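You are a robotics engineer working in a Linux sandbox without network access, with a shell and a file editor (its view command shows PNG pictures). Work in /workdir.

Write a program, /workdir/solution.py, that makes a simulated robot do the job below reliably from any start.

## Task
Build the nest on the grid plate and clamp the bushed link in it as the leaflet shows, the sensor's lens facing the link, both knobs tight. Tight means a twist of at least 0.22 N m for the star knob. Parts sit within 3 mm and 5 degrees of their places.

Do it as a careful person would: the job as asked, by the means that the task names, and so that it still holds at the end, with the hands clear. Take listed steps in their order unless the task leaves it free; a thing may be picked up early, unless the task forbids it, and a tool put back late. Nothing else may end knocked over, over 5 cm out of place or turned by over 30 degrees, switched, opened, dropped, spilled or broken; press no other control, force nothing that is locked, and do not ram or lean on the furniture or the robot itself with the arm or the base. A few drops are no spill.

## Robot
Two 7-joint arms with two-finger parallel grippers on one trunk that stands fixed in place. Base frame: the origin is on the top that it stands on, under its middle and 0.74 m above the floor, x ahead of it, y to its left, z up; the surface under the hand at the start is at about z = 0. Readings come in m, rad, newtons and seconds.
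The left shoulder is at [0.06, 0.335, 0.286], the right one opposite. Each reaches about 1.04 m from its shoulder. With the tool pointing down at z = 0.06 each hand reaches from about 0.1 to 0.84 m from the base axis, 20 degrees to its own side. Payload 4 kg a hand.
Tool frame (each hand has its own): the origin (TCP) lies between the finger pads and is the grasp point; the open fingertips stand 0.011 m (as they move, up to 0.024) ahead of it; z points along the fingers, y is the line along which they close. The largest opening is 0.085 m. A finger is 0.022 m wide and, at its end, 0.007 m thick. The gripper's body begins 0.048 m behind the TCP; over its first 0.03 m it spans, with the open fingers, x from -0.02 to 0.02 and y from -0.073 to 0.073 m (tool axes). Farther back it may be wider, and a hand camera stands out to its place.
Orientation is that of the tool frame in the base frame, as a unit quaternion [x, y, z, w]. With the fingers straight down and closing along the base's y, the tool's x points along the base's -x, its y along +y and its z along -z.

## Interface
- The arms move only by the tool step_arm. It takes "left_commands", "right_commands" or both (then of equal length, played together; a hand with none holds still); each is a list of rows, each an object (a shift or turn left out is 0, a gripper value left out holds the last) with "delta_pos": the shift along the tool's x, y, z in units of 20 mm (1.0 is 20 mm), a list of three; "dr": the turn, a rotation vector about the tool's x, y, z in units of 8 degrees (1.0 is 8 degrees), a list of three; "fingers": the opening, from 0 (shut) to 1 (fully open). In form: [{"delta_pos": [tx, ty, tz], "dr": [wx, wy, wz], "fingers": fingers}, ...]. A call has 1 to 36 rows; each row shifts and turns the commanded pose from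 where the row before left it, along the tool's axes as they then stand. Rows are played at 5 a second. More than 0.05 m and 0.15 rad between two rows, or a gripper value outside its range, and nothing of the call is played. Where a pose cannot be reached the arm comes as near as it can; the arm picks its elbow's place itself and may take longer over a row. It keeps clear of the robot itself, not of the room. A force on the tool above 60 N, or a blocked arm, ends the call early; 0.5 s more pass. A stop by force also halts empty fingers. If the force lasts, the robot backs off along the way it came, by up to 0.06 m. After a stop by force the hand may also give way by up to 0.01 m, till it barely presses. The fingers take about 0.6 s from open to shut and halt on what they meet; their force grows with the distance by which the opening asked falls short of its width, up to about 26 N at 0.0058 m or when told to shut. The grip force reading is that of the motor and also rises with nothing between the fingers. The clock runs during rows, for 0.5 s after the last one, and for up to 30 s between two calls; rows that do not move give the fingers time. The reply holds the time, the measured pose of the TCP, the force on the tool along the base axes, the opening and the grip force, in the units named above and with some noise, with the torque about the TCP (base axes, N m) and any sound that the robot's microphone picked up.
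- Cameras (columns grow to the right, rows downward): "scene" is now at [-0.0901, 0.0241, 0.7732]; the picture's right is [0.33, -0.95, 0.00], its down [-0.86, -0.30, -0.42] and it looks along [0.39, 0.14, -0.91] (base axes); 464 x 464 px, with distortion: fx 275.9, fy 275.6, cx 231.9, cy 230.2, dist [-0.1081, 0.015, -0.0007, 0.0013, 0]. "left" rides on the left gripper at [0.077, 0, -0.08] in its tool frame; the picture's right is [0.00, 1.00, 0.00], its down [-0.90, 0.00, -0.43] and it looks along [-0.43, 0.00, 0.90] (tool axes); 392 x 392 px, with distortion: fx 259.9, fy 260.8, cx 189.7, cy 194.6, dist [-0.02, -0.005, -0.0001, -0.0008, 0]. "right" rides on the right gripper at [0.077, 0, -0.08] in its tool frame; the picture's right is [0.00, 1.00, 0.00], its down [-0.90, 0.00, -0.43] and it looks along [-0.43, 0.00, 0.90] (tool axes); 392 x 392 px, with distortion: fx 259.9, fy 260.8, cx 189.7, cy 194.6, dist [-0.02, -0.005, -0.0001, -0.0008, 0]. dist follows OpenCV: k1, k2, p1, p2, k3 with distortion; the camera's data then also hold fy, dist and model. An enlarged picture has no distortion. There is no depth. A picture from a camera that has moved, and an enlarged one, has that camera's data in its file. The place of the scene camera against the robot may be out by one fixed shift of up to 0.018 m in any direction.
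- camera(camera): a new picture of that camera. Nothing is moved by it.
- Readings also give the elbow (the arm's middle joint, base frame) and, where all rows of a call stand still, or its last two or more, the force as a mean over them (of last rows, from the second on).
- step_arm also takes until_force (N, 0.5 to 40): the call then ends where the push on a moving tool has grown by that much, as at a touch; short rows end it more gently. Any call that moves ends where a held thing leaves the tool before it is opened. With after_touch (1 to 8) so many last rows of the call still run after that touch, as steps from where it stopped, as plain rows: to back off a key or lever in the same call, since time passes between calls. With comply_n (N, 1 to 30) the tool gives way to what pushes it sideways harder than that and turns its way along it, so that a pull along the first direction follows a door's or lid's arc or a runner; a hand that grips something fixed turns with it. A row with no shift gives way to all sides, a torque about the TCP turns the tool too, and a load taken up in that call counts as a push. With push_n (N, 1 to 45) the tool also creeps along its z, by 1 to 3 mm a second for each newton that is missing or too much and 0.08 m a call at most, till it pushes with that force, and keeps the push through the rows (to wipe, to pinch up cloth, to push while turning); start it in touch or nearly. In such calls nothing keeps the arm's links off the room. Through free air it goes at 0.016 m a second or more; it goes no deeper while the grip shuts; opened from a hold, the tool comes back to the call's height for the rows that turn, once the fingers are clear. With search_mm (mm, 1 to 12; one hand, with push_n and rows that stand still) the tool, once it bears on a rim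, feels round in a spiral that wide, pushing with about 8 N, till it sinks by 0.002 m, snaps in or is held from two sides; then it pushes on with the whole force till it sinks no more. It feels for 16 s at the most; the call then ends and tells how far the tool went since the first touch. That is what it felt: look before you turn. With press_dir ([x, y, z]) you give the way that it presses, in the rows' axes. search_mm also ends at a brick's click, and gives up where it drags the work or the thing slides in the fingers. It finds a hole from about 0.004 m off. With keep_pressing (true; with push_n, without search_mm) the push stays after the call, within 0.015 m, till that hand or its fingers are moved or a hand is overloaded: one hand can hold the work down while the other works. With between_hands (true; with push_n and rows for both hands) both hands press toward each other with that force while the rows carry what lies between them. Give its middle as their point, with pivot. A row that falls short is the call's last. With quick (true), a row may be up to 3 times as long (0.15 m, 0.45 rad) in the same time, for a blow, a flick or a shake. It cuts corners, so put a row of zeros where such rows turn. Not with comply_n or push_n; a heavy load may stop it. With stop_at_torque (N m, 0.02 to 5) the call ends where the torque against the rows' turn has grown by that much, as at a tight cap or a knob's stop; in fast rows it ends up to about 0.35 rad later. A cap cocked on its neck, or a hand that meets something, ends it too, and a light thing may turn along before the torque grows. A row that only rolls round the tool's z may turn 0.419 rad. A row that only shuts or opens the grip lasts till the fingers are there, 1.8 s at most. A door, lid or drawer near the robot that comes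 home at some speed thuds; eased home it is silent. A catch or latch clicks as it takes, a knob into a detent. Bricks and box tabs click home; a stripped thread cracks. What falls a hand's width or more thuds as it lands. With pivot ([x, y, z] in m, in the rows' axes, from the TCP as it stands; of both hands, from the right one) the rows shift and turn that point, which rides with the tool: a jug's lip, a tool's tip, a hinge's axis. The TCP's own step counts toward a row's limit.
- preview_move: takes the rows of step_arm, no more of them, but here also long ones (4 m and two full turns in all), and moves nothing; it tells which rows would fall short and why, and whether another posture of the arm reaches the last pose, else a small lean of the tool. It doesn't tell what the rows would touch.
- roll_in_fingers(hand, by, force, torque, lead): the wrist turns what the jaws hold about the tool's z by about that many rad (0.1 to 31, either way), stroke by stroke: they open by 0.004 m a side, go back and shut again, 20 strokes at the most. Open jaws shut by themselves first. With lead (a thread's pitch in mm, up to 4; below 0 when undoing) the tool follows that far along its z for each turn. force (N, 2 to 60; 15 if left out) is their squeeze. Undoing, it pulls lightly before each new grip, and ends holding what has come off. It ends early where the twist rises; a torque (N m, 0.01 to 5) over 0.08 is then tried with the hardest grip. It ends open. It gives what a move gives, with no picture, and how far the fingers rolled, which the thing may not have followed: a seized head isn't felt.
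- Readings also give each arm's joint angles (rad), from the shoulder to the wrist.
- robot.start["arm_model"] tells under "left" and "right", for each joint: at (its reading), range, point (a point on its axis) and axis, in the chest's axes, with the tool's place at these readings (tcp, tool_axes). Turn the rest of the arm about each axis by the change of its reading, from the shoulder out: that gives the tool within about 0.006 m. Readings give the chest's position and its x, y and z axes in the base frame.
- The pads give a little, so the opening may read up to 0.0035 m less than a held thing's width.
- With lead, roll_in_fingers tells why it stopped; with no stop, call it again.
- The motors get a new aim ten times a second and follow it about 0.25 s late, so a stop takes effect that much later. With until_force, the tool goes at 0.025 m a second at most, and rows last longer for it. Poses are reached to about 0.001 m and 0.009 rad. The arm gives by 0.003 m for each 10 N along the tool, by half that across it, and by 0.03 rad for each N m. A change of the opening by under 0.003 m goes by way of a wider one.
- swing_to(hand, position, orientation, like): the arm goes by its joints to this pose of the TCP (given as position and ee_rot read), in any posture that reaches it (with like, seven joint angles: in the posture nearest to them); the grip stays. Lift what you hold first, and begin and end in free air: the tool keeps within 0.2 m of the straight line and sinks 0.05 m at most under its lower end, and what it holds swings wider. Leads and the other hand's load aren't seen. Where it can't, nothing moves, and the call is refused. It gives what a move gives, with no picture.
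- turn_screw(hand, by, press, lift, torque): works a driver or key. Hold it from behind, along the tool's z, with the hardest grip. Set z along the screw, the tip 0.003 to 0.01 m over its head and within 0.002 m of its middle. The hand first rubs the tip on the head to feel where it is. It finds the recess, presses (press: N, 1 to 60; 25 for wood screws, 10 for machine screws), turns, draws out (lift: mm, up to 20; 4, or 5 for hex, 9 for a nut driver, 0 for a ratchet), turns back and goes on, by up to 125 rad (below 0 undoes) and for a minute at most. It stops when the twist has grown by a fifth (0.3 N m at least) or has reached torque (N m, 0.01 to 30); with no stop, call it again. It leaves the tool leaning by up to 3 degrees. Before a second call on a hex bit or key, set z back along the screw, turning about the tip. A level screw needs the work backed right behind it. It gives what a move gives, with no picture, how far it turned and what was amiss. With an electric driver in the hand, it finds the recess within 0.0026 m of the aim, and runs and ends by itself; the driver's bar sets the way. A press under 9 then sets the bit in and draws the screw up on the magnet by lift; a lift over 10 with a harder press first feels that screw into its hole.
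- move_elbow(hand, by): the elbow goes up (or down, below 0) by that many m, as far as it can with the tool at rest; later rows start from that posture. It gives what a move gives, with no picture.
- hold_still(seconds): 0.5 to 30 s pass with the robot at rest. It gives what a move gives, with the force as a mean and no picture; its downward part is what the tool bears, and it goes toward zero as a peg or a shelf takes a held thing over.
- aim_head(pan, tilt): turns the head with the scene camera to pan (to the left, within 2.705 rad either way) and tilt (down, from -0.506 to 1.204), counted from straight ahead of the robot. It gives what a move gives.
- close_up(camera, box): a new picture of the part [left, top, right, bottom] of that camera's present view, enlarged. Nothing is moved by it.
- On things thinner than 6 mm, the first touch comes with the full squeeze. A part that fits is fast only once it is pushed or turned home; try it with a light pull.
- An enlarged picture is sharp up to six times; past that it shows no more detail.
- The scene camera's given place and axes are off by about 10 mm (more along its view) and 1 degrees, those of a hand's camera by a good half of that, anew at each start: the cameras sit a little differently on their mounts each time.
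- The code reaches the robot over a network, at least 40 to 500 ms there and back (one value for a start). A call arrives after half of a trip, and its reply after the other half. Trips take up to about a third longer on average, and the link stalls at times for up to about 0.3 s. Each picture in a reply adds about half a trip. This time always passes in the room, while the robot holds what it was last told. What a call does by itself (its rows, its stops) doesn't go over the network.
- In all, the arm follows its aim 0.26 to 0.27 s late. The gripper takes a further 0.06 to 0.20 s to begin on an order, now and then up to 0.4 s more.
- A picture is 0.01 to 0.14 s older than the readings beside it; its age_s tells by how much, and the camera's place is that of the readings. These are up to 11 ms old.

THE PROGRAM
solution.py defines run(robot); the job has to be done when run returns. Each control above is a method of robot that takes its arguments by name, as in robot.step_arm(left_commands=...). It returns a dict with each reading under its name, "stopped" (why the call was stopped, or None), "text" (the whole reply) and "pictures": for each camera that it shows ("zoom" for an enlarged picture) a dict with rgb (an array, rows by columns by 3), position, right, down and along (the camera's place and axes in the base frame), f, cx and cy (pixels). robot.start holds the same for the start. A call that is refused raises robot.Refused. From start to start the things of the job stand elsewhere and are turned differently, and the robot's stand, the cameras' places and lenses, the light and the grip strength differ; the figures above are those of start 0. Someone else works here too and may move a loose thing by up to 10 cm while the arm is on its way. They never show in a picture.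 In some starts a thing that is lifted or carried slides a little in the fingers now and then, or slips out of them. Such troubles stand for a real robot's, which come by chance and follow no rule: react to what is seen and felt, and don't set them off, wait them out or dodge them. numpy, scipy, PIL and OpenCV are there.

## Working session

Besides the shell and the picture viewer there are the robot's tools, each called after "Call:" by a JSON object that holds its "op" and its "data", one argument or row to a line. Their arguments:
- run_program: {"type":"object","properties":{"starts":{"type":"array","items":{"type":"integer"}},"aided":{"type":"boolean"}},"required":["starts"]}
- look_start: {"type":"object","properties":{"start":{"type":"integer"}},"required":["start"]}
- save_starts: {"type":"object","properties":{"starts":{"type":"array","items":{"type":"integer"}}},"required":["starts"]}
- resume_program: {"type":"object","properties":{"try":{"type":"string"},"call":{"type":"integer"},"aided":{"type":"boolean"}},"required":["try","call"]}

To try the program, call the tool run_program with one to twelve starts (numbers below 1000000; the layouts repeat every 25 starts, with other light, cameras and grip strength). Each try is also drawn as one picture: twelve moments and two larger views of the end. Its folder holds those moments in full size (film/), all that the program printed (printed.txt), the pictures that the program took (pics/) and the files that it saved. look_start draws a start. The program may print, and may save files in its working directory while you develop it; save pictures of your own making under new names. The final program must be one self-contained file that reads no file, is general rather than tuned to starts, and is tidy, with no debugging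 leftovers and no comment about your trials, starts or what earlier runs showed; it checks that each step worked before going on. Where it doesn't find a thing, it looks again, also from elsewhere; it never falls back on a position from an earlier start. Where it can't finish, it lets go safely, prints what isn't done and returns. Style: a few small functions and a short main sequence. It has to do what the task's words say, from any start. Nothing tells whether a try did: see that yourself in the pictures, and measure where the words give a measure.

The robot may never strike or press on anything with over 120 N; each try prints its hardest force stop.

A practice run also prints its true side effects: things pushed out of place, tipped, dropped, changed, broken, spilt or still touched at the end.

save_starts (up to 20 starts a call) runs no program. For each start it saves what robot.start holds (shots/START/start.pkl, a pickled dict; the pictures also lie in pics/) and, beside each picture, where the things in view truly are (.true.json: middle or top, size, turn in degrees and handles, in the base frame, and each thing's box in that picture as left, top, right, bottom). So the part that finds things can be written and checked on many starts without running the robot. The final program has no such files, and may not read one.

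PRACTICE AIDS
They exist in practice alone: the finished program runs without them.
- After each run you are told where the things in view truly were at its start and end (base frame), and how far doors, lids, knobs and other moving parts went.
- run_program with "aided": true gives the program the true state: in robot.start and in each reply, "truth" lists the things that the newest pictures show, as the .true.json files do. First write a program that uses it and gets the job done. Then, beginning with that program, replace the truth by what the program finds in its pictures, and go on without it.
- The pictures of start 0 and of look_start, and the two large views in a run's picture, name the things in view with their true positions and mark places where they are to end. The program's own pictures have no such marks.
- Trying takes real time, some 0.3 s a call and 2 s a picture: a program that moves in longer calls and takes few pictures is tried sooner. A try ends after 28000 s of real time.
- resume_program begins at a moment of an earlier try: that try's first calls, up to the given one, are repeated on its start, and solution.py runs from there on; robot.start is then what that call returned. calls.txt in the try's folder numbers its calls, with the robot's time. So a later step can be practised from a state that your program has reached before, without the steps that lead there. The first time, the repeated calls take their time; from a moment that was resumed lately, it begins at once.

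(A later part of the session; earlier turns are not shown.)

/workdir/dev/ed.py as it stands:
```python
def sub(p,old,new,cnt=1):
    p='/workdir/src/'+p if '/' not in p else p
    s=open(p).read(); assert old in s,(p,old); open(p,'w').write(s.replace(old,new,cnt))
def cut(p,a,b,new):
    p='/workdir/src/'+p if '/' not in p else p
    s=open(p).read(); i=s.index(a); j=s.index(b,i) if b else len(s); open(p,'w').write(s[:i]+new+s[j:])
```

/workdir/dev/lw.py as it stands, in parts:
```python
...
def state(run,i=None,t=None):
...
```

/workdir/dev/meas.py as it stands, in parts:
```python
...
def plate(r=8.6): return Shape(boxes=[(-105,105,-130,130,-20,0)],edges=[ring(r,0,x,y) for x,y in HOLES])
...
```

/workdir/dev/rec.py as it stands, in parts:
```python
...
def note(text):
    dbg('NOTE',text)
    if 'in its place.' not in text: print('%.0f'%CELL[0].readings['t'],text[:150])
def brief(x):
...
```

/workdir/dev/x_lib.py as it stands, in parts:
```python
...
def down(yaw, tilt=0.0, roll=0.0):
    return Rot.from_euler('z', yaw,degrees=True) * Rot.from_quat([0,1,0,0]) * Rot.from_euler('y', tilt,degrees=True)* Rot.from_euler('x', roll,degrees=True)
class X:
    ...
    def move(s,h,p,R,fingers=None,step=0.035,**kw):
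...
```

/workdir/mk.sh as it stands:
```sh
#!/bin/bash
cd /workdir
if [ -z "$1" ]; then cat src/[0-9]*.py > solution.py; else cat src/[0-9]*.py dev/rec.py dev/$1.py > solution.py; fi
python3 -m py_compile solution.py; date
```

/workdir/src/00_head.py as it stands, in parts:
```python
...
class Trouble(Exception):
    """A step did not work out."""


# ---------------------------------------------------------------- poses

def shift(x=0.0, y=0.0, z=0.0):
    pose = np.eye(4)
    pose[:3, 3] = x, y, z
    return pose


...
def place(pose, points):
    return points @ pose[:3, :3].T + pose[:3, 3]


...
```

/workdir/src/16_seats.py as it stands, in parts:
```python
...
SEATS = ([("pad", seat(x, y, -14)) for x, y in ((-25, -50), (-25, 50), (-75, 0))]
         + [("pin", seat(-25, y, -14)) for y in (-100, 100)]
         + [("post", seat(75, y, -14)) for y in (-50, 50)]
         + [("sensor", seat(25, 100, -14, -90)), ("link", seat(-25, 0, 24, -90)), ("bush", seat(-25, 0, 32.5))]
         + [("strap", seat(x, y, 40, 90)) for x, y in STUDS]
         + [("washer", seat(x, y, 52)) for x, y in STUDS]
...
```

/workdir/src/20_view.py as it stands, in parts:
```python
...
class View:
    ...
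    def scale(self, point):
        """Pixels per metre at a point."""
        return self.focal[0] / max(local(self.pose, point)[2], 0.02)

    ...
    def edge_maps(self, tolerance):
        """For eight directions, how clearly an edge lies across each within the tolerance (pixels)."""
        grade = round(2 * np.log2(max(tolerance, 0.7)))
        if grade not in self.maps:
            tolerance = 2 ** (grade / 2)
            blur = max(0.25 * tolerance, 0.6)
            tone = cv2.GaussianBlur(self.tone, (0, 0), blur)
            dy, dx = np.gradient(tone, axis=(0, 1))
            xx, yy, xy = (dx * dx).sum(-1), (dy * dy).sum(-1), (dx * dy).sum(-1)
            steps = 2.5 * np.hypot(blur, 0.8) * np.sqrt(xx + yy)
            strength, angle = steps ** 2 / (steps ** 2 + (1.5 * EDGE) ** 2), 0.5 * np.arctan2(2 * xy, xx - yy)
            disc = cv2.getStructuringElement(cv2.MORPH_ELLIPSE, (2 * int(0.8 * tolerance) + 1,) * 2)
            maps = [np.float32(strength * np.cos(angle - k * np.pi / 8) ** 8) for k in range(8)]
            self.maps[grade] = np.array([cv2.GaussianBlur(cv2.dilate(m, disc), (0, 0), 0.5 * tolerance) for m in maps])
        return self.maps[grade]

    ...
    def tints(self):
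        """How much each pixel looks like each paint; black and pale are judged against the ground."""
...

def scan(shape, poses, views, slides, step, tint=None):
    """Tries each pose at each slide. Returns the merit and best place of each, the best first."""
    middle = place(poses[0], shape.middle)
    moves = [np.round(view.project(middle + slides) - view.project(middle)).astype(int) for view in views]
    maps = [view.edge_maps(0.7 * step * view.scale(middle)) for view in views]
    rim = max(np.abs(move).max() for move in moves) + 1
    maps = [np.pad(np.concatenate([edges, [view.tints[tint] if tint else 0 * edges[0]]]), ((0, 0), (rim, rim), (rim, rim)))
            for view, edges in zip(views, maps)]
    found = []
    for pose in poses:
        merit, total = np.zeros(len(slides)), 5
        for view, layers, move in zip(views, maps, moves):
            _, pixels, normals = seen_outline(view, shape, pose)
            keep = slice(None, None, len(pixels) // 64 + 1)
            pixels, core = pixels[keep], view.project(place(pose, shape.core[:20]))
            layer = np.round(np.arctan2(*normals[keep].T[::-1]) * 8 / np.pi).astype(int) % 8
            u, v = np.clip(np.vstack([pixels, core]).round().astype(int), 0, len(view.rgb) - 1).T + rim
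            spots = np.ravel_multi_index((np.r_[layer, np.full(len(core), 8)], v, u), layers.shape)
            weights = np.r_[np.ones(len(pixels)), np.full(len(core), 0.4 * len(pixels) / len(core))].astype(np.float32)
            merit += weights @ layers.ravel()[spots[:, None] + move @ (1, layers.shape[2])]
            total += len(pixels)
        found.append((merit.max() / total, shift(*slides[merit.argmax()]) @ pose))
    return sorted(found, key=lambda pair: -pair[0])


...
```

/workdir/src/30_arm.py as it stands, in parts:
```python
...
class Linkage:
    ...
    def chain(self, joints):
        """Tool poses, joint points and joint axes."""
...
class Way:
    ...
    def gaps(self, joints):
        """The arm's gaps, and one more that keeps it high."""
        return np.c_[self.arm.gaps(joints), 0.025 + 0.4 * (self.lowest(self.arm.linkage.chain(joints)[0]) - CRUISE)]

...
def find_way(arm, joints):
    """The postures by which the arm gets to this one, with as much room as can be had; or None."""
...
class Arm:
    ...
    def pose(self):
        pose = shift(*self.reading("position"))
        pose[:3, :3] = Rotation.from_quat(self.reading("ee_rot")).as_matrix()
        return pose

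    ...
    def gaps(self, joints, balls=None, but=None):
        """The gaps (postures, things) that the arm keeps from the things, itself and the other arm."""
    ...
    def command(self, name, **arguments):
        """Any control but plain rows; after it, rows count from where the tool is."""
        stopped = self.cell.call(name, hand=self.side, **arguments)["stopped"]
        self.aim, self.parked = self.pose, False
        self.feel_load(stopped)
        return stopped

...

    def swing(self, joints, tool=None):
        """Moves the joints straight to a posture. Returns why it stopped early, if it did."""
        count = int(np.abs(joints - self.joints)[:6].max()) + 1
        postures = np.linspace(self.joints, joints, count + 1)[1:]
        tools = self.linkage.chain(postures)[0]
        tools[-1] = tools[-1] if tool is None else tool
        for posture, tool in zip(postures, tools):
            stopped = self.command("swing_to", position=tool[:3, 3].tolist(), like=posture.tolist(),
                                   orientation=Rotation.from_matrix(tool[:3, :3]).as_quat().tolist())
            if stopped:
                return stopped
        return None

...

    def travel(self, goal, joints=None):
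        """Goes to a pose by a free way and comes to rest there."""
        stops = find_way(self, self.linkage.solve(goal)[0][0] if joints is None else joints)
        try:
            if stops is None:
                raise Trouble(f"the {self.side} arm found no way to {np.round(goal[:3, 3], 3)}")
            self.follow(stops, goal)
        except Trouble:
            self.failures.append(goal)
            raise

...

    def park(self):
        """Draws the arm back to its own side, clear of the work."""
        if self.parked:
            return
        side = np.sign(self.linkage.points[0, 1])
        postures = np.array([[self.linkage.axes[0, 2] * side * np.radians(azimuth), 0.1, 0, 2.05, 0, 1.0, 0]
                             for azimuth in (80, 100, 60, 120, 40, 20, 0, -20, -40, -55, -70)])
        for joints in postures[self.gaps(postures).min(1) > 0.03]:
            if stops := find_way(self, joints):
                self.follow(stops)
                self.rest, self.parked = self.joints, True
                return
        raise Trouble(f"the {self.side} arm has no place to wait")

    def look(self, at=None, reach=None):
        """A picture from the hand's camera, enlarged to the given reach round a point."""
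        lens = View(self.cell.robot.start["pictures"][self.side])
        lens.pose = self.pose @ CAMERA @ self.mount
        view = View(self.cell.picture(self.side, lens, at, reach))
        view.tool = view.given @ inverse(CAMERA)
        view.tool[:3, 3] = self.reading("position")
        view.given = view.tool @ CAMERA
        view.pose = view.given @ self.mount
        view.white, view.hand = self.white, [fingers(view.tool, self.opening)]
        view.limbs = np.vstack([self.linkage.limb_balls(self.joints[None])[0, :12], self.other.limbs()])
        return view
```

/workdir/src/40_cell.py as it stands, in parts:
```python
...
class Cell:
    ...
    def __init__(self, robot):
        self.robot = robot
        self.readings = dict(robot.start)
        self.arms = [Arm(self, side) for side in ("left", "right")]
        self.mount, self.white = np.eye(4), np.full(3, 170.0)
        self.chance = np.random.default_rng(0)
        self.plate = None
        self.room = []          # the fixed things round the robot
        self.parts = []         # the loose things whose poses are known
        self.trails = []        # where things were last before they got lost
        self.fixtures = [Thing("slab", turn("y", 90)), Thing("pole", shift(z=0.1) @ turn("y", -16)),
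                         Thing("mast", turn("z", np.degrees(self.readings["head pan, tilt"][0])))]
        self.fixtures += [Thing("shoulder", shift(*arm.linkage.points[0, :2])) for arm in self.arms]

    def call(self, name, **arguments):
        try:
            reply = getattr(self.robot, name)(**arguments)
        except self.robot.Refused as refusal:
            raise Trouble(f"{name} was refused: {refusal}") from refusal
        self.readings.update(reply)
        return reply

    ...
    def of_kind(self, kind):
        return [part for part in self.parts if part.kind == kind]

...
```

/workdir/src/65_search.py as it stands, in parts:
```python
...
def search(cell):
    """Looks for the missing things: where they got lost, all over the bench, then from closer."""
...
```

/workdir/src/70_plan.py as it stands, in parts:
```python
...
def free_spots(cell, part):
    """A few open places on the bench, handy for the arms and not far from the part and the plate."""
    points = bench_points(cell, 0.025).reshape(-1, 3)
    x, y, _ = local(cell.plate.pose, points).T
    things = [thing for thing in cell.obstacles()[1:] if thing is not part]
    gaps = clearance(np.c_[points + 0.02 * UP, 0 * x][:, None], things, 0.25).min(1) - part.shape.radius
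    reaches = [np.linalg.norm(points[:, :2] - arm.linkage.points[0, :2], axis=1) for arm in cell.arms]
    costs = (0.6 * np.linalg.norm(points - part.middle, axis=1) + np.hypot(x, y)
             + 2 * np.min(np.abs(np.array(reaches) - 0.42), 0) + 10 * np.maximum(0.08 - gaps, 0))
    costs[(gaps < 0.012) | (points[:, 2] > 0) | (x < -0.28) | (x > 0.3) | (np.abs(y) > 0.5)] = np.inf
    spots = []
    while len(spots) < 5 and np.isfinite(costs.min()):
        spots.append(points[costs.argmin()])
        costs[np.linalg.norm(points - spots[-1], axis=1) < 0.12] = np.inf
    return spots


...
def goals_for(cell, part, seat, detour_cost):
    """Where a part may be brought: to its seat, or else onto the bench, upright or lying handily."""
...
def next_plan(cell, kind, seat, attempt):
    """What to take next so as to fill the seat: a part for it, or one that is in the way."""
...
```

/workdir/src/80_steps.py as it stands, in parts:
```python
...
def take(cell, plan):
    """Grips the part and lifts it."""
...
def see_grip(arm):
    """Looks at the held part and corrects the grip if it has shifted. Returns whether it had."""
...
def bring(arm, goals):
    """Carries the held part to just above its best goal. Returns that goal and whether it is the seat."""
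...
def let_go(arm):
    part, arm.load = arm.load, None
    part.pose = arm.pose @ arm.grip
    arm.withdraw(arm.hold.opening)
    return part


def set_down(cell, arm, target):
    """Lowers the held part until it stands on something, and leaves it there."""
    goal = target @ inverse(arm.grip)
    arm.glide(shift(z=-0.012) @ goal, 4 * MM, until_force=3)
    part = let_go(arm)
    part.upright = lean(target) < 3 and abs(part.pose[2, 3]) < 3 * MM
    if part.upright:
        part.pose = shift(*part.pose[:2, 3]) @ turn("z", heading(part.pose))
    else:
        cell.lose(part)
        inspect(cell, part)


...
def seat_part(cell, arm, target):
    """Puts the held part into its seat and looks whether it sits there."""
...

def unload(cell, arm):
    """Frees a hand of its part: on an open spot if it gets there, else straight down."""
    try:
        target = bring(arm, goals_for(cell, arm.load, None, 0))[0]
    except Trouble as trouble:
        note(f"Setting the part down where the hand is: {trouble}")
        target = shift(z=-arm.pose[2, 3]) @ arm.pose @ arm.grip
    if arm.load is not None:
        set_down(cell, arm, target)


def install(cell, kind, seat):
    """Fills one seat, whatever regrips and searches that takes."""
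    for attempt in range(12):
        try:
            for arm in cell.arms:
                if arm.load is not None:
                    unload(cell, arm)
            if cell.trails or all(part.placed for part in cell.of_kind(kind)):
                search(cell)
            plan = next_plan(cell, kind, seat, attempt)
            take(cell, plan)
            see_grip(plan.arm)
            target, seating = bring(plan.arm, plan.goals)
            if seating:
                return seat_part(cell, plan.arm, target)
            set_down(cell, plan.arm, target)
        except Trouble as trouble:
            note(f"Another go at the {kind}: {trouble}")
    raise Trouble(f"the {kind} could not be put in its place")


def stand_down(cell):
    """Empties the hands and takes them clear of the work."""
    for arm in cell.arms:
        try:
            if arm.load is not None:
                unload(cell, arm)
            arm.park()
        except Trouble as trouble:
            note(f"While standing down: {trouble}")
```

```bash
cd /workdir; export OMP_NUM_THREADS=1; grep -v "^ *[0-9]* *[0-9]* *[0-9]* *#\|inhand\|refit" runs/012_start10/debug.txt | sed -n '/next_plan  pin/,$p' | cut -c1-220 | sed -n '1,90p'
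```

```text
 2508   415  73 > next_plan  pin  0
 2509   415  73 < next_plan plan pin[346.9 356.1  30. ] l0 h0 left cost 2.5 hold 1.3 slant 10 w24 open 34
 2509   415  73 > take  plan pin[346.9 356.1  30. ] l0 h0 left cost 2.5 hold 1.3 slant 10 w24 open 34
 2520   427  73   travel left [0.348 0.359 0.095] off 0.6 dt 11.9 
 2520   427  73 > sight  left pin[346.9 356.1  30. ] l0 h0
 2523   427  74 study left [] []
 2538   439  75 > see_grip left
 2541   439  76 < see_grip False
 2541   439  76 > bring left 
 2562   453  76   travel left [0.306 0.097 0.102] off 0.4 dt 14.0 
 2562   453  76 > see_grip left
 2564   453  77 < see_grip False
 2564   453  77 < bring [, True]
 2564   453  77 > seat_part  left 
 2564   453  77 > press_home left 
 2581   465  78 > misfit  pin[304.7 100.1  48. ] l0 h-150  []
 2582   465  78 NOTE A pin is in its place.
 2582   465  78 > next_plan  pin  0
 2591   465  78 < next_plan plan pin[216.3 433.7  11.8] l91 h-176 right cost 33.1 hold 3.3 slant 15 w24 open 34
 2591   465  78 > take  plan pin[216.3 433.7  11.8] l91 h-176 right cost 33.1 hold 3.3 slant 15 w24 open 34
 2631   506  78   travel right [0.219 0.428 0.082] off 0.6 dt 16.3 
 2631   506  78 > sight  right pin[216.3 433.7  11.8] l91 h-176
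 2634   506  79 study right [] []
 2649   519  80 > see_grip right
 2652   519  81 < see_grip False
 2652   519  81 > bring right 
 2660   523  81 NOTE Another go at the pin: swing_to was refused: it found no way there; nothing moved
 2660   523  81 > unload  right
 2660   523  81 > bring right 
 2684   538  81 NOTE Setting the part down where the hand is: swing_to was refused: it found no way there; nothing moved
 2684   538  81 > set_down  right 
 2706   552  81 > inspect  pin[ 255.  -245.4   30.1] l96 h68
 2711   557  81   travel right [ 0.259 -0.212  0.151] off 0.7 dt 5.3 dq 0.02
 2722   564  82   travel right [ 0.288 -0.255  0.151] off 0.4 dt 5.6 dq 0.01
 2734   564  83   inspected []
 2734   564  83 > search 
 2743   577  83   travel right [ 0.285 -0.244  0.221] off 0.6 dt 12.7 dq 0.10
 2745   577  84 study right [] ['pin']
 2745   577  84 > suspects  right []
 2745   577  84 < suspects []
 2777   588  92 study scene [] ['pin']
 2777   588  92 study scene [] ['pin']
 2778   588  92 study scene [] ['pin']
 2779   588  92 study scene [] ['pin']
 2779   588  92 study scene [] ['pin']
 2779   588  92 study scene [] ['pin']
 2780   588  92 study scene [] ['pin']
 2780   588  92 study scene [] ['pin']
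 2780   588  92 > suspects   [, , , , , , , ]
 2780   588  92 < suspects []
 2788   604  92   travel left [0.21  0.619 0.254] off 0.2 dt 16.0 dq 0.00
 2792   606  93 study left [] ['pin']
 2792   606  93 > suspects  left []
 2792   606  93 < suspects []
 2802   616  93   travel left [0.579 0.158 0.254] off 0.7 dt 10.4 dq 0.02
 2804   616  94 study left [] ['pin']
 2804   616  94 > suspects  left []
 2804   616  94 < suspects []
 2819   632  94   travel left [0.59  0.443 0.234] off 0.5 dt 16.1 dq 0.02
 2822   632  95 study left [] ['pin']
 2822   632  95 > suspects  left []
 2822   632  95 < suspects []
 2836   646  95   travel left [ 0.578 -0.06   0.234] off 0.6 dt 14.1 dq 0.02
 2838   646  96 study left [] ['pin']
 2838   646  96 > suspects  left []
 2839   646  96 < suspects []
 2863   672  96   travel left [0.372 0.73  0.254] off 0.5 dt 25.5 dq 0.00
 2866   672  97 study left [] ['pin']
 2866   672  97 > suspects  left []
 2866   672  97 < suspects []
 2873   679  97   travel left [0.333 0.302 0.268] off 0.8 dt 7.3 dq 0.14
 2883   679 100 study left [] ['pin']
 2883   679 100 > suspects  left []
 2883   679 100 < suspects []
 2894   696 100   travel left [ 0.188 -0.353  0.234] off 0.5 dt 16.6 dq 0.02
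 2897   696 101 study left [] ['pin']
 2897   696 101 > suspects  left []
 2903   696 102 < suspects [0.77 pin[  66.7 -444.4   10.7] l80 h-52]
 2903   696 102 > inspect  pin[  66.7 -444.4   10.7] l80 h-52
 2918   717 102   travel right [ 0.071 -0.514  0.18 ] off 0.4 dt 2.0 dq 0.12
 2924   722 103   travel right [-0.001 -0.46   0.18 ] off 0.2 dt 4.9 dq 0.11
 2934   722 104   inspected [pin[  66.6 -443.6   11.1] l81 h-51]
 2934   722 104 > next_plan  pin  1
 2984   722 104 < next_plan plan pin[  66.6 -443.6   11.1] l81 h-51 right cost 43.9 hold 6.9 slant 39 w46 open 54
 2984   722 104 > take  plan pin[  66.6 -443.6   11.1] l81 h-51 right cost 43.9 hold 6.9 slant 39 w46 open 54
 3009   757 104   travel right [ 0.051 -0.447  0.084] off 0.5 dt 3.2 
 3009   757 104 > sight  right pin[  66.6 -443.6   11.1] l81 h-51
 3011   757 105 study right [] []
 3027   772 106 NOTE Another go at the pin: the fingers did not close on the pin
 3027   772 106 > search 
```

```bash
cd /workdir; export OMP_NUM_THREADS=1; cat > /tmp/e.py <<'E'
exec(open('/workdir/dev/ed.py').read())
sub('00_head.py','''    """A step did not work out."""
''','''    """A step did not work out."""


class Refusal(Trouble):
    """The robot would not do what was asked, and did not move."""
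''')
sub('40_cell.py','raise Trouble(f"{name} was refused','raise Refusal(f"{name} was refused')
cut('30_arm.py','    def swing(self','    def travel(self','''    def swing(self, start, end, goal=None):
        """Moves the joints straight from posture to posture, in halves if that is far or is refused.

        Returns why it stopped early, if it did.
        """
        moves = np.abs(end - start)
        if moves[:6].max() < 1:
            tool = self.linkage.chain(end[None])[0][0] if goal is None else goal
            try:
                return self.command("swing_to", position=tool[:3, 3].tolist(), like=end.tolist(),
                                    orientation=Rotation.from_matrix(tool[:3, :3]).as_quat().tolist())
            except Refusal:
                if moves.max() < 0.2:
                    raise
        return self.swing(start, (start + end) / 2) or self.swing((start + end) / 2, end, goal)

    def follow(self, stops, goal=None):
        """Swings from stop to stop; if the arm meets something, it goes back to the last one."""
        for last, stop in zip(stops, stops[1:]):
            if stopped := self.swing(last, stop, goal if stop is stops[-1] else None):
                self.swing(self.joints, last)
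                raise Trouble(f"the {self.side} arm was held up: {stopped}")

''')
cut('30_arm.py','    def park(self','    def look(self','''    def park(self):
        """Draws the arm clear of the work: to its own side, or upright if there is no room there."""
        if self.parked:
            return
        outward = self.linkage.axes[0, 2] * np.sign(self.linkage.points[0, 1])
        postures = np.array([[outward * np.radians(azimuth), 0.1, 0, elbow, 0, wrist, 0]
                             for elbow, wrist, azimuths in ((2.05, 1.0, (80, 100, 60, 120)), (0.35, 1.8, (80, 40, 0, -40)))
                             for azimuth in azimuths])
        for joints in postures[self.gaps(postures).min(1) > 0.03]:
            if stops := find_way(self, joints):
                try:
                    self.follow(stops)
                except Refusal:
                    continue
                self.rest, self.parked = self.joints, True
                return
        raise Trouble(f"the {self.side} arm has no place to wait")

''')
sub('20_view.py','''            self.maps[grade] = np.array([cv2.GaussianBlur(cv2.dilate(m, disc), (0, 0), 0.5 * tolerance) for m in maps])
''','''            maps = [cv2.GaussianBlur(cv2.dilate(m, disc), (0, 0), 0.5 * tolerance) for m in maps]
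            self.maps[grade] = np.uint8(255 * np.array(maps) + 0.5)
''')
sub('20_view.py','how clearly an edge lies across each within the tolerance (pixels)."""','how clearly (0 to 255) an edge lies across each within the tolerance (pixels)."""')
sub('20_view.py','''def scan(shape, poses, views, slides, step, tint=None):''','''def scan(shape, poses, views, slides, step, tint):''') if False else None
sub('20_view.py','''    maps = [view.edge_maps(0.7 * step * view.scale(middle)) for view in views]
    rim = max(np.abs(move).max() for move in moves) + 1
    maps = [np.pad(np.concatenate([edges, [view.tints[tint] if tint else 0 * edges[0]]]), ((0, 0), (rim, rim), (rim, rim)))
            for view, edges in zip(views, maps)]
    found = []
''','''    rim, maps, found = max(np.abs(move).max() for move in moves) + 1, [], []
    for view in views:
        edges = view.edge_maps(0.7 * step * view.scale(middle))
        paint = np.uint8(255 * view.tints[tint]) if tint else 0 * edges[0]
        maps.append(np.pad(np.concatenate([edges, [paint]]), ((0, 0), (rim, rim), (rim, rim))))
''')
sub('20_view.py','found.append((merit.max() / total,','found.append((merit.max() / total / 255,')
sub('40_cell.py','''        self.trails = []        # where things were last before they got lost
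''','''        self.trails = []        # where things were last before they got lost
        self.stopovers = []     # where parts were set down on their way to their seats
''')
sub('70_plan.py','''    spots = []
    while len(spots) < 5''','''    for spot in [part.middle] + cell.stopovers:
        costs += 2 * (np.linalg.norm(points[:, :2] - spot[:2], axis=1) < 0.07)
    spots = []
    while len(spots) < 5''')
sub('70_plan.py','"""A few open places on the bench, handy for the arms and not far from the part and the plate."""','"""A few open places on the bench: new ones, handy for the arms, near the part and the plate."""')
sub('80_steps.py','''    part = let_go(arm)
    part.upright = lean''','''    part = let_go(arm)
    cell.stopovers.append(part.middle)
    part.upright = lean''')
cut('80_steps.py','def unload(','def stand_down','''def unload(cell, arm):
    """Frees a hand of its part: on an open spot if it gets there, else straight down."""
    for _ in range(4):
        try:
            return set_down(cell, arm, bring(arm, goals_for(cell, arm.load, None, 0))[0])
        except Trouble as trouble:
            note(f"While freeing the {arm.side} hand: {trouble}")
            if arm.load is None:
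                return None
    return set_down(cell, arm, shift(z=-arm.pose[2, 3]) @ arm.pose @ arm.grip)


def locate(cell, kind):
    """Makes sure that a loose part of the kind is known, and looks for whatever got lost."""
    for _ in range(2):
        if cell.trails or all(part.placed for part in cell.of_kind(kind)):
            search(cell)
    return not all(part.placed for part in cell.of_kind(kind))


def install(cell, kind, seat):
    """Fills one seat, whatever regrips and searches that takes."""
    for attempt in range(12):
        try:
            for arm in cell.arms:
                if arm.load is not None:
                    unload(cell, arm)
            if not locate(cell, kind):
                break
            plan = next_plan(cell, kind, seat, attempt)
            take(cell, plan)
            see_grip(plan.arm)
            target, seating = bring(plan.arm, plan.goals)
            if seating:
                return seat_part(cell, plan.arm, target)
            set_down(cell, plan.arm, target)
        except Trouble as trouble:
            note(f"Another go at the {kind}: {trouble}")
    raise Trouble(f"the {kind} could not be {'put in its place' if cell.of_kind(kind) else 'found'}")


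''')
sub('80_steps.py','''raise Trouble(f"the {kind} could not be {'put in its place' if cell.of_kind(kind) else 'found'}")''','''raise Trouble(f"no {kind} could be brought to its seat")''')
sub('80_steps.py','''    """Makes sure that a loose part of the kind is known, and looks for whatever got lost."""''','''    """Looks for whatever got lost. Returns whether a loose part of the kind is known."""''')
sub('/workdir/dev/rec.py',"""if 'in its place.' not in text""","""if not text.startswith('A ')""")
E
python3 /tmp/e.py; ./mk.sh x6; cat > dev/t23.py <<'E'
exec(open('/workdir/dev/load.py').read()); exec(open('/workdir/dev/lw.py').read())
cell,d,i=state('012_start13',t=1260)
for arm in cell.arms:
    outward = arm.linkage.axes[0, 2] * np.sign(arm.linkage.points[0, 1])
    P = np.array([[outward * np.radians(azimuth), 0.1, 0, elbow, 0, wrist, 0] for elbow, wrist, azimuths in ((2.05, 1.0, (80, 100, 60, 120)), (0.35, 1.8, (80, 40, 0, -40))) for azimuth in azimuths])
    print(arm.side,arm.joints,arm.gaps(P).min(1)); print(arm.linkage.chain(P)[0][:,:3,3]); print(arm.linkage.chain(P)[0][:,:3,2]); print(arm.linkage.low,arm.linkage.high)
    for j in P[arm.gaps(P).min(1)>.03][:2]:
        t=time.time(); w=find_way(arm,j); print(None if w is None else len(w),time.time()-t)
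r=cell.arms[1]; r.rest=P[4]
print(brief(next_plan(cell,'knob',cell.plate.pose@SEATS[-1][1],0)) if 'brief' in globals() else next_plan(cell,'knob',cell.plate.pose@SEATS[-1][1],0)[:3])
E
python3 dev/t23.py
```

```text
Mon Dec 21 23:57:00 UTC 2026
left [-0.621  0.752 -1.737  2.251  0.822  1.182  2.173] [0.045 0.045 0.045 0.045 0.045 0.045 0.045 0.045]
[[ 0.114  0.628  0.223]
 [ 0.009  0.628  0.223]
 [ 0.212  0.591  0.223]
 [-0.09   0.593  0.223]
 [ 0.134  0.743  0.793]
 [ 0.382  0.599  0.793]
 [ 0.479  0.329  0.793]
 [ 0.38   0.059  0.793]]
[[-0.001 -0.008 -1.   ]
 [ 0.001 -0.008 -1.   ]
 [-0.004 -0.007 -1.   ]
 [ 0.004 -0.007 -1.   ]
 [ 0.135  0.766 -0.628]
 [ 0.596  0.5   -0.628]
 [ 0.778 -0.    -0.628]
 [ 0.596 -0.5   -0.628]]
[-2.994 -2.139 -2.994  0.095 -2.994 -1.982 -2.994] [2.994 2.139 2.994 2.471 2.994 1.982 2.994]
3 0.23943400382995605
3 0.24011659622192383
right [ 0.983  0.099  0.028  2.051 -0.005  1.     0.007] [-0.19  -0.108 -0.244  0.003 -0.224 -0.289 -0.176  0.045]
[[ 0.114 -0.628  0.223]
 [ 0.009 -0.628  0.223]
 [ 0.212 -0.591  0.223]
 [-0.09  -0.593  0.223]
 [ 0.134 -0.743  0.793]
 [ 0.382 -0.599  0.793]
 [ 0.479 -0.329  0.793]
 [ 0.38  -0.059  0.793]]
[[-0.002  0.008 -1.   ]
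 [ 0.001  0.008 -1.   ]
 [-0.004  0.007 -1.   ]
 [ 0.004  0.007 -1.   ]
 [ 0.135 -0.766 -0.628]
 [ 0.596 -0.5   -0.628]
 [ 0.778 -0.    -0.628]
 [ 0.596  0.5   -0.628]]
[-2.994 -2.139 -2.994  0.095 -2.994 -1.982 -2.994] [2.994 2.139 2.994 2.471 2.994 1.982 2.994]
2 0.06867027282714844
(np.float64(1.2953523912026472), <__main__.Thing object at 0x7f859f4f4a50>, <__main__.Arm object at 0x7f859fd5f380>)
```

```bash
cd /workdir; sed -i 's/(0.35, 1.8, (80, 40, 0, -40)))/(0.35, 1.8, (80, 40, 0, -40, -65)))/' src/30_arm.py; ./mk.sh x6; rm -f /tmp/close_*_012.pkl; free -m
```

```text
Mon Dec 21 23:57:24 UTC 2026
               total        used        free      shared  buff/cache   available
Mem:            3987         382        3147          13         711        3604
Swap:              0           0           0
```

Call:
{"op": "run_program", "data": {
  "starts": [10,13,15,17,5,6]
}}

```text
start 10: the program ran to its end; ended at 1299 s after 465 calls; force stops 0; side effects: none; picture: runs/015_start10/film.png
truly, at the start (base frame, m): rest pad middle [0.456, 0.354, 0.019], turned 21.0 degrees; rest pad middle [0.474, 0.41, 0.019], turned 131.0 degrees; part sensor middle [0.447, 0.293, 0.03], turned 95.0 degrees; locating pin middle [0.216, 0.434, 0.012], turned -86.0 degrees; locating pin middle [0.347, 0.356, 0.03], turned -10.0 degrees; heel post middle [0.414, 0.417, 0.027], turned 112.0 degrees; alloy link middle [0.248, -0.144, 0.017], turned -89.0 degrees; orange bush middle [0.271, 0.685, 0.018], turned -132.0 degrees; clamp strap middle [0.129, 0.166, 0.006], turned 21.0 degrees; thick washer middle [0.491, 0.595, 0.011], turned -99.0 degrees; clamp strap middle [0.46, -0.019, 0.006], turned 174.0 degrees; thick washer middle [0.482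, 0.536, 0.011], turned -99.0 degrees; star knob middle [0.522, -0.142, 0.011], turned -49.0 degrees; star knob middle [0.353, -0.304, 0.011], turned -53.0 degrees; washer stand middle [0.486, 0.566, 0.006], turned -99.0 degrees; blue parts board middle [0.325, 0.495, 0.011], turned -90.0 degrees
truly, at the end (base frame, m): rest pad middle [0.255, 0.2, 0.037], turned -29.0 degrees; rest pad middle [0.305, 0.25, 0.037], turned -24.0 degrees; rest pad middle [0.305, 0.15, 0.037], turned 116.0 degrees; part sensor middle [0.355, 0.3, 0.048], turned -90.0 degrees; locating pin middle [0.305, 0.3, 0.048], turned 45.0 degrees; locating pin middle [0.305, 0.1, 0.048], turned -145.0 degrees; heel post middle [0.405, 0.15, 0.045], turned 112.0 degrees; alloy link middle [0.285, 0.2, 0.073], turned -90.0 degrees; orange bush middle [0.305, 0.201, 0.081], turned 153.0 degrees; clamp strap middle [0.354, 0.151, 0.078], turned -90.0 degrees; clamp strap middle [0.356, 0.25, 0.078], turned -90.0 degrees; thick washer middle [0.355, 0.15, 0.087], turned -114.0 degrees; star knob middle [0.355, 0.25, 0.101], turned -144.0 degrees; star knob middle [0.355, 0.15, 0.101], turned 162.0 degrees; blue parts board middle [0.325, 0.495, 0.011], turned -90.0 degrees; type block middle [0.335, -0.85, 0.01], turned -90.0 degrees
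1294 The nest is built and both knobs are tight.
t 1299.3 real 1854 calls 465

start 13: the program ran to its end; ended at 1295 s after 465 calls; force stops 0; side effects: none; picture: runs/015_start13/film.png
truly, at the start (base frame, m): rest pad middle [0.588, 0.527, 0.019], turned -39.0 degrees; rest pad middle [0.617, 0.463, 0.019], turned -131.0 degrees; rest pad middle [0.443, 0.213, 0.019], turned 101.0 degrees; part sensor middle [0.423, 0.154, 0.03], turned 177.0 degrees; locating pin middle [0.481, 0.258, 0.03], turned -143.0 degrees; locating pin middle [0.423, 0.282, 0.03], turned -8.0 degrees; heel post middle [0.303, 0.48, 0.027], turned 149.0 degrees; heel post middle [0.348, 0.532, 0.027], turned -52.0 degrees; alloy link middle [-0.116, 0.105, 0.017], turned 37.0 degrees; orange bush middle [0.271, 0.41, 0.018], turned 40.0 degrees; clamp strap middle [0.097, -0.037, 0.006], turned -34.0 degrees; thick washer middle [0.641, 0.325, 0.011], turned -163.0 degrees; clamp strap middle [0.171, -0.134, 0.006], turned 31.0 degrees; thick washer middle [0.584, 0.308, 0.011], turned -163.0 degrees; star knob middle [-0.021, -0.108, 0.011], turned -48.0 degrees; star knob middle [0.251, -0.197, 0.011], turned -35.0 degrees
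truly, at the end (base frame, m): part sensor middle [0.322, 0.244, 0.048], turned -135.0 degrees; locating pin middle [0.146, 0.138, 0.048], turned -157.0 degrees; locating pin middle [0.287, 0.279, 0.048], turned 66.0 degrees; heel post middle [0.322, 0.173, 0.045], turned 149.0 degrees; alloy link middle [0.202, 0.223, 0.073], turned -135.0 degrees; orange bush middle [0.216, 0.209, 0.081], turned -5.0 degrees; clamp strap middle [0.215, 0.137, 0.078], turned 45.0 degrees; thick washer middle [0.216, 0.138, 0.087], turned 137.0 degrees; clamp strap middle [0.287, 0.208, 0.078], turned 45.0 degrees; star knob middle [0.216, 0.138, 0.101], turned -98.0 degrees; star knob middle [0.286, 0.209, 0.101], turned -3.0 degrees; blue parts board middle [0.438, 0.403, 0.011], turned -135.0 degrees
158 Trying another viewpoint: swing_to was refused: it found no way there; nothing moved
664 Another go at the strap: the strap cannot be put down as it is held
664 While freeing the right hand: the strap cannot be put down as it is held
664 While freeing the right hand: the strap cannot be put down as it is held
664 While freeing the right hand: the strap cannot be put down as it is held
664 While freeing the right hand: the strap cannot be put down as it is held
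688 Another go at the strap: no way to take a strap was found
1286 The nest is built and both knobs are tight.
t 1295.3 real 1796 calls 465

start 15: the program ran to its end; ended at 1518 s after 476 calls; force stops 0; side effects: none; picture: runs/015_start15/film.png
truly, at the start (base frame, m): rest pad middle [0.155, 0.311, 0.019], turned -19.0 degrees; rest pad middle [0.246, 0.319, 0.014], turned 8.0 degrees; rest pad middle [0.423, 0.243, 0.019], turned 133.0 degrees; part sensor middle [0.478, 0.4, 0.03], turned -2.0 degrees; locating pin middle [0.451, 0.324, 0.03], turned 177.0 degrees; locating pin middle [0.004, 0.399, 0.03], turned -12.0 degrees; heel post middle [0.388, 0.569, 0.027], turned -172.0 degrees; heel post middle [0.42, 0.169, 0.027], turned -121.0 degrees; alloy link middle [0.342, -0.335, 0.017], turned 14.0 degrees; orange bush middle [0.3, 0.602, 0.018], turned 93.0 degrees; clamp strap middle [0.292, -0.177, 0.006], turned 24.0 degrees; thick washer middle [0.37, 0.501, 0.011], turned -83.0 degrees; clamp strap middle [0.091, -0.186, 0.006], turned 59.0 degrees; thick washer middle [0.377, 0.441, 0.011], turned -83.0 degrees; star knob middle [0.121, 0.155, 0.011], turned 134.0 degrees; star knob middle [0.425, -0.16, 0.011], turned -128.0 degrees
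truly, at the end (base frame, m): part sensor middle [0.305, 0.25, 0.048], turned -90.0 degrees; locating pin middle [0.255, 0.05, 0.048], turned 57.0 degrees; locating pin middle [0.255, 0.25, 0.048], turned -72.0 degrees; alloy link middle [0.235, 0.15, 0.073], turned -90.0 degrees; orange bush middle [0.255, 0.15, 0.081], turned 35.0 degrees; clamp strap middle [0.305, 0.199, 0.078], turned 90.0 degrees; clamp strap middle [0.304, 0.099, 0.078], turned 90.0 degrees; thick washer middle [0.305, 0.1, 0.087], turned -82.0 degrees; star knob middle [0.305, 0.1, 0.101], turned 35.0 degrees; star knob middle [0.305, 0.2, 0.101], turned -124.0 degrees; blue parts board middle [0.275, 0.445, 0.011], turned -90.0 degrees; washer stand middle [0.373, 0.471, 0.006], turned -83.0 degrees
706 Another go at the bush: the bush slipped out of the fingers
1217 Another go at the knob: the knob sits askew
1506 The nest is built and both knobs are tight.
t 1517.8 real 2041 calls 476

start 17: the program ran to its end; ended at 1482 s after 540 calls; force stops 0; side effects: none; picture: runs/015_start17/film.png
truly, at the start (base frame, m): rest pad middle [0.236, 0.485, 0.019], turned -130.0 degrees; rest pad middle [0.15, 0.223, 0.019], turned -110.0 degrees; rest pad middle [0.505, 0.531, 0.019], turned 40.0 degrees; part sensor middle [0.426, 0.462, 0.03], turned -162.0 degrees; locating pin middle [0.427, 0.594, 0.017], turned -70.0 degrees; heel post middle [0.478, 0.329, 0.027], turned -95.0 degrees; heel post middle [0.486, 0.378, 0.027], turned 44.0 degrees; alloy link middle [0.19, -0.024, 0.017], turned 101.0 degrees; orange bush middle [0.481, 0.475, 0.018], turned -10.0 degrees; clamp strap middle [0.307, -0.023, 0.006], turned 22.0 degrees; thick washer middle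 [0.451, 0.594, 0.011], turned -80.0 degrees; clamp strap middle [0.465, -0.235, 0.006], turned -65.0 degrees; thick washer middle [0.454, 0.534, 0.011], turned -85.0 degrees; star knob middle [0.392, 0.017, 0.011], turned 163.0 degrees; star knob middle [0.34, -0.153, 0.011], turned -168.0 degrees; blue parts board middle [0.325, 0.545, 0.011], turned -90.0 degrees
truly, at the end (base frame, m): part sensor middle [0.354, 0.35, 0.048], turned -90.0 degrees; locating pin middle [0.305, 0.15, 0.048], turned -32.0 degrees; locating pin middle [0.305, 0.35, 0.048], turned -116.0 degrees; alloy link middle [0.285, 0.249, 0.073], turned -90.0 degrees; orange bush middle [0.304, 0.249, 0.081], turned -70.0 degrees; clamp strap middle [0.355, 0.3, 0.078], turned 90.0 degrees; thick washer middle [0.354, 0.2, 0.087], turned -163.0 degrees; clamp strap middle [0.355, 0.199, 0.078], turned -90.0 degrees; star knob middle [0.355, 0.3, 0.101], turned 151.0 degrees; star knob middle [0.355, 0.2, 0.101], turned 157.0 degrees; figure seven punch middle [0.309, -0.72, 0.03], turned -90.0 degrees; blue parts board middle [0.325, 0.545, 0.011], turned -90.0 degrees; type block middle [0.335, -0.8, 0.01], turned -90.0 degrees; washer stand middle [0.452, 0.564, 0.006], turned -87.0 degrees
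737 Another go at the bush: the bush sits askew
819 Another go at the strap: the strap slipped out of the fingers
946 Another go at the washer: the washer slipped out of the fingers
1471 The nest is built and both knobs are tight.
t 1481.4 real 2098 calls 540

start 5: the program ran to its end; ended at 1385 s after 490 calls; force stops 0; side effects: none; picture: runs/015_start5/film.png
truly, at the start (base frame, m): rest pad middle [0.419, 0.577, 0.019], turned -169.0 degrees; rest pad middle [0.504, 0.447, 0.019], turned -82.0 degrees; part sensor middle [0.19, 0.347, 0.03], turned -79.0 degrees; locating pin middle [0.297, 0.58, 0.03], turned -172.0 degrees; heel post middle [0.37, 0.613, 0.027], turned 103.0 degrees; heel post middle [0.436, 0.414, 0.027], turned -100.0 degrees; alloy link middle [0.233, -0.262, 0.017], turned 89.0 degrees; orange bush middle [0.111, 0.199, 0.018], turned -84.0 degrees; clamp strap middle [0.311, -0.138, 0.006], turned 2.0 degrees; thick washer middle [0.372, 0.424, 0.011], turned -81.0 degrees; clamp strap middle [0.417, 0.257, 0.006], turned -1.0 degrees; thick washer middle [0.381, 0.365, 0.011], turned -81.0 degrees; star knob middle [0.484, -0.162, 0.011], turned 123.0 degrees; star knob middle [0.358, -0.296, 0.011], turned 172.0 degrees; leaflet middle [0.564, 0.15, 0.133], turned -90.0 degrees; washer stand middle [0.376, 0.395, 0.006], turned -81.0 degrees
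truly, at the end (base frame, m): rest pad middle [0.254, 0.1, 0.037], turned 161.0 degrees; rest pad middle [0.205, 0.15, 0.037], turned 148.0 degrees; rest pad middle [0.255, 0.2, 0.037], turned -127.0 degrees; part sensor middle [0.305, 0.25, 0.048], turned -90.0 degrees; locating pin middle [0.255, 0.05, 0.048], turned -115.0 degrees; heel post middle [0.355, 0.2, 0.045], turned 92.0 degrees; heel post middle [0.355, 0.1, 0.045], turned -115.0 degrees; alloy link middle [0.234, 0.149, 0.073], turned -90.0 degrees; orange bush middle [0.255, 0.149, 0.081], turned -84.0 degrees; clamp strap middle [0.305, 0.201, 0.078], turned 90.0 degrees; thick washer middle [0.304, 0.1, 0.087], turned -68.0 degrees; clamp strap middle [0.304, 0.1, 0.078], turned -90.0 degrees; thick washer middle [0.305, 0.201, 0.087], turned -151.0 degrees; star knob middle [0.305, 0.2, 0.101], turned 69.0 degrees; star knob middle [0.305, 0.1, 0.101], turned 150.0 degrees; blue parts board middle [0.275, 0.445, 0.011], turned -90.0 degrees
312 Another go at the pin: the pin slipped out of the fingers
1140 Another go at the knob: the knob slipped out of the fingers
1374 The nest is built and both knobs are tight.
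t 1384.9 real 1925 calls 490

start 6: the program ran to its end; ended at 1572 s after 527 calls; force stops 0; side effects: none; picture: runs/015_start6/film.png
truly, at the start (base frame, m): rest pad middle [0.248, 0.374, 0.019], turned -131.0 degrees; rest pad middle [0.52, 0.445, 0.019], turned -73.0 degrees; rest pad middle [0.471, 0.629, 0.019], turned -141.0 degrees; part sensor middle [0.114, 0.269, 0.03], turned 9.0 degrees; locating pin middle [0.442, 0.385, 0.03], turned -4.0 degrees; heel post middle [0.426, 0.529, 0.013], turned -92.0 degrees; heel post middle [0.4, 0.424, 0.027], turned -94.0 degrees; alloy link middle [0.175, -0.093, 0.017], turned -71.0 degrees; orange bush middle [0.509, 0.561, 0.018], turned 100.0 degrees; clamp strap middle [0.49, -0.122, 0.006], turned 20.0 degrees; thick washer middle [0.435, 0.565, 0.011], turned -90.0 degrees; clamp strap middle [0.299, -0.066, 0.006], turned -165.0 degrees; thick washer middle [0.435, 0.505, 0.011], turned -90.0 degrees; star knob middle [0.323, -0.244, 0.011], turned -14.0 degrees; star knob middle [0.392, -0.261, 0.011], turned -13.0 degrees; blue parts board middle [0.325, 0.495, 0.011], turned -90.0 degrees
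truly, at the end (base frame, m): rest pad middle [0.305, 0.15, 0.037], turned 129.0 degrees; part sensor middle [0.355, 0.3, 0.048], turned -91.0 degrees; locating pin middle [0.305, 0.1, 0.048], turned -20.0 degrees; locating pin middle [0.305, 0.3, 0.048], turned 111.0 degrees; heel post middle [0.405, 0.25, 0.045], turned 138.0 degrees; heel post middle [0.405, 0.15, 0.045], turned -94.0 degrees; alloy link middle [0.285, 0.2, 0.073], turned -90.0 degrees; orange bush middle [0.305, 0.2, 0.081], turned 10.0 degrees; clamp strap middle [0.355, 0.25, 0.078], turned 90.0 degrees; thick washer middle [0.355, 0.15, 0.087], turned 180.0 degrees; clamp strap middle [0.355, 0.15, 0.078], turned -90.0 degrees; star knob middle [0.355, 0.25, 0.101], turned -76.0 degrees; star knob middle [0.355, 0.15, 0.101], turned 47.0 degrees; blue parts board middle [0.325, 0.495, 0.011], turned -90.0 degrees; washer stand middle [0.435, 0.535, 0.006], turned -90.0 degrees
1567 The nest is built and both knobs are tight.
t 1572.3 real 2273 calls 527
```

```bash
cd /workdir; show(){ awk -v a=$2 -v b=$3 '$2>=a && $2<=b' runs/$1/debug.txt | cut -c1-230; }; show 015_start13 140 175; echo; show 015_start13 625 790 | grep -v "#"
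```

```text
  237   149  38   travel left [-0.116 -0.109  0.234] off 0.3 dt 12.0 dq 0.03
  240   149  39 study left [] ['strap']
  240   149  39 > suspects  left []
  240   149  39 < suspects []
  250   158  39 NOTE Trying another viewpoint: swing_to was refused: it found no way there; nothing moved
  255   166  39   travel left [0.449 0.034 0.257] off 0.4 dt 8.3 dq 0.02
  258   166  40 study left [] ['strap']
  258   166  40 > suspects  left []
  259   166  40 < suspects []
  266   174  40   travel left [0.654 0.201 0.234] off 0.3 dt 7.4 dq 0.01
  273   174  42 study left [strap[ 99.9 -36.6   6. ] l0 h146] []
  273   174  42 > suspects  left []
  273   174  42 < suspects []
  273   174  42 > next_plan  pad  0
  275   174  42 < next_plan plan pad[443.  213.1  19. ] l0 h0 right cost 1.2 hold 0.0 slant 0 w24 open 34
  275   174  42 > take  plan pad[443.  213.1  19. ] l0 h0 right cost 1.2 hold 0.0 slant 0 w24 open 34

  961   633  97 > misfit  strap[286.5 208.3  78.1] l0 h45  []
  961   633  97     refit 0.87 strap[286.9 208.3  78.8] l0 h45 d [ 0.5 -0.2  0.1] dh 0.1
  961   633  97 NOTE A strap is in its place.
  961   633  97 > next_plan  strap  0
  973   633  97 < next_plan plan strap[ 99.9 -36.6   6. ] l0 h146 right cost 25.1 hold 7.8 slant 23 w25 open 30
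  973   633  97 > take  plan strap[ 99.9 -36.6   6. ] l0 h146 right cost 25.1 hold 7.8 slant 23 w25 open 30
  994   657  97   travel right [ 0.12 -0.01  0.08] off 1.2 dt 5.8 
  994   657  97 > sight  right strap[ 99.9 -36.6   6. ] l0 h146
  995   657  98 study right [] []
  997   657  99     refit 0.81 strap[ 96.9 -37.6   6. ] l0 h146 d [-3. -1. -0.] dh -0.0
 1005   664  99 > see_grip right
 1007   664 100     inhand 0.29 [0.2 0.2 0.1] [-0.2 -0.1 -0.7]
 1007   664 100     inhand 0.46 [ 0.5  1.4 -0.5] [-0.5  0.3  1.2]
 1007   664 100     inhand 0.54 [-0.4 -1.8 -2.5] [-0.4 -2.   0.4]
 1007   664 100     inhand 0.39 [ 0.4 -0.6 -1.3] [-0.5 -3.1 -0.2]
 1007   664 100     inhand 0.50 [ 3.5 -1.4 -3.7] [-0.7 -2.5 -0.2]
 1007   664 100     inhand 0.49 [-2.1 -0.4 -3.2] [-0.7  0.6  0.2]
 1008   664 100     inhand 0.26 [-1.3  0.2 -2.8] [ 0.8 -3.5 -0.6]
 1008   664 100     inhand 0.13 [ 0.9  0.  -1.1] [-0.1 -1.6  0. ]
 1008   664 100     inhand 0.28 [ 1.  -0.1  1.1] [ 0.8  2.5 -0.5]
 1008   664 100     inhand 0.52 [-1.4 -0.3 -0.9] [ 0.4 -2.6  1.3]
 1008   664 100 < see_grip True
 1008   664 100 > bring right 
 1008   664 100 NOTE Another go at the strap: the strap cannot be put down as it is held
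 1008   664 100 > unload  right
 1008   664 100 > bring right 
 1008   664 100 NOTE While freeing the right hand: the strap cannot be put down as it is held
 1008   664 100 > bring right 
 1008   664 100 NOTE While freeing the right hand: the strap cannot be put down as it is held
 1008   664 100 > bring right 
 1008   664 100 NOTE While freeing the right hand: the strap cannot be put down as it is held
 1008   664 100 > bring right 
 1008   664 100 NOTE While freeing the right hand: the strap cannot be put down as it is held
 1008   664 100 > set_down  right 
 1017   672 100 > inspect  strap[ 83.1 -50.7   5.5] l175 h140
 1024   679 100   travel right [ 0.093 -0.057  0.158] off 0.5 dt 7.2 dq 0.04
 1033   688 101   travel right [0.119 0.027 0.198] off 0.5 dt 7.6 dq 0.04
 1050   688 102   inspected [strap[ 95.  -36.6   6. ] l0 h141]
 1050   688 102 > search 
 1050   688 102 > next_plan  strap  1
 1060   688 102 NOTE Another go at the strap: no way to take a strap was found
 1060   688 102 > next_plan  strap  2
 1070   688 102 < next_plan plan strap[ 95.  -36.6   6. ] l0 h141 left cost 35.3 hold 9.7 slant 24 w25 open 28
 1070   688 102 > take  plan strap[ 95.  -36.6   6. ] l0 h141 left cost 35.3 hold 9.7 slant 24 w25 open 28
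 1110   734 102   travel left [ 0.114 -0.018  0.083] off 0.4 dt 9.1 
 1110   734 102 > sight  left strap[ 95.  -36.6   6. ] l0 h141
 1112   734 104     refit 0.76 strap[ 94.9 -36.6   6. ] l0 h141 d [-0.1 -0.  -0. ] dh -0.1
 1112   734 104 study left [] []
 1114   734 105     refit 0.76 strap[ 94.8 -36.8   6. ] l0 h141 d [-0.1 -0.2 -0. ] dh -0.0
 1123   742 105 > see_grip left
 1124   742 106     inhand 0.11 [0.  0.3 0.1] [ 0.   0.2 -0.1]
 1124   742 106     inhand 0.16 [-0.5  0.8 -2.4] [-0.4 -4.2  0.6]
 1125   742 106     inhand 0.65 [ 2.9  2.3 -1.5] [0.4 0.  0.4]
 1125   742 106     inhand 0.63 [1.  2.5 0. ] [-0.1  3.9  0.7]
 1125   742 106     inhand 0.59 [ 0.9  2.2 -0.3] [-0.3  6.7  0.9]
 1125   742 106     inhand 0.56 [ 1.6  1.2 -3.7] [ 2.2 -0.   0.6]
 1125   742 106     inhand 0.58 [0.  2.6 0.1] [0.1 5.2 0.7]
 1125   742 106     inhand 0.28 [ 0.7  0.2 -0.6] [ 1.1  0.1 -0.1]
 1125   742 106     inhand 0.75 [ 3.8  2.6 -5.6] [0.1 3.2 0.6]
 1125   742 106     inhand 0.58 [ 3.3  2.3 -0.8] [-0.9  4.   0.9]
 1125   742 106 < see_grip True
 1125   742 106 > bring left 
 1136   749 106   travel left [ 0.164 -0.098  0.058] off 0.3 dt 7.4 
 1136   749 106 < bring [, False]
 1136   749 106 > set_down  left 
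 1144   755 106 > next_plan  strap  3
 1144   755 106 < next_plan plan strap[ 131.3 -116.2    6. ] l0 h-60 left cost 2.9 hold 0.0 slant 0 w24 open 34
 1144   755 106 > take  plan strap[ 131.3 -116.2    6. ] l0 h-60 left cost 2.9 hold 0.0 slant 0 w24 open 34
 1152   763 106   travel left [ 0.131 -0.116  0.077] off 0.3 dt 6.8 
 1152   763 106 > sight  left strap[ 131.3 -116.2    6. ] l0 h-60
 1153   763 107 study left [] []
 1154   763 108     refit 0.81 strap[ 131.6 -116.1    6. ] l0 h-60 d [0.3 0.1 0. ] dh 0.1
 1161   771 108 > see_grip left
 1162   771 109     inhand 0.81 [ 0.  -0.2 -0.3] [-0.  -0.2  0. ]
 1162   771 109     inhand 0.83 [ 0.5 -0.2 -0.7] [-0.1 -0.2  0. ]
 1162   771 109 < see_grip False
 1162   771 109 > bring left 
 1172   777 109   travel left [0.215 0.138 0.153] off 0.7 dt 6.4 
 1172   777 109 > see_grip left
 1173   777 110     inhand 0.85 [-0.  -0.2 -0.4] [-0.1 -0.3  0. ]
 1173   777 110     inhand 0.85 [ 0.4 -0.2 -0.7] [-0.1 -0.3  0. ]
 1173   777 110 < see_grip False
 1173   777 110 < bring [, True]
 1173   777 110 > seat_part  left 
 1173   777 110 > press_home left 
 1188   787 111 > misfit  strap[215.3 137.4  78. ] l0 h45  []
 1188   787 111     refit 0.90 strap[215.4 137.4  78.7] l0 h45 d [-0.4 -0.4 -0. ] dh 0.2
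 1188   787 111 NOTE A strap is in its place.
 1188   787 111 > next_plan  washer  0
 1189   787 111 < next_plan plan washer[583.3 307.9  11. ] l0 h0 left cost 1.4 hold 0.0 slant 0 w26 open 36
 1189   787 111 > take  plan washer[583.3 307.9  11. ] l0 h0 left cost 1.4 hold 0.0 slant 0 w26 open 36
```

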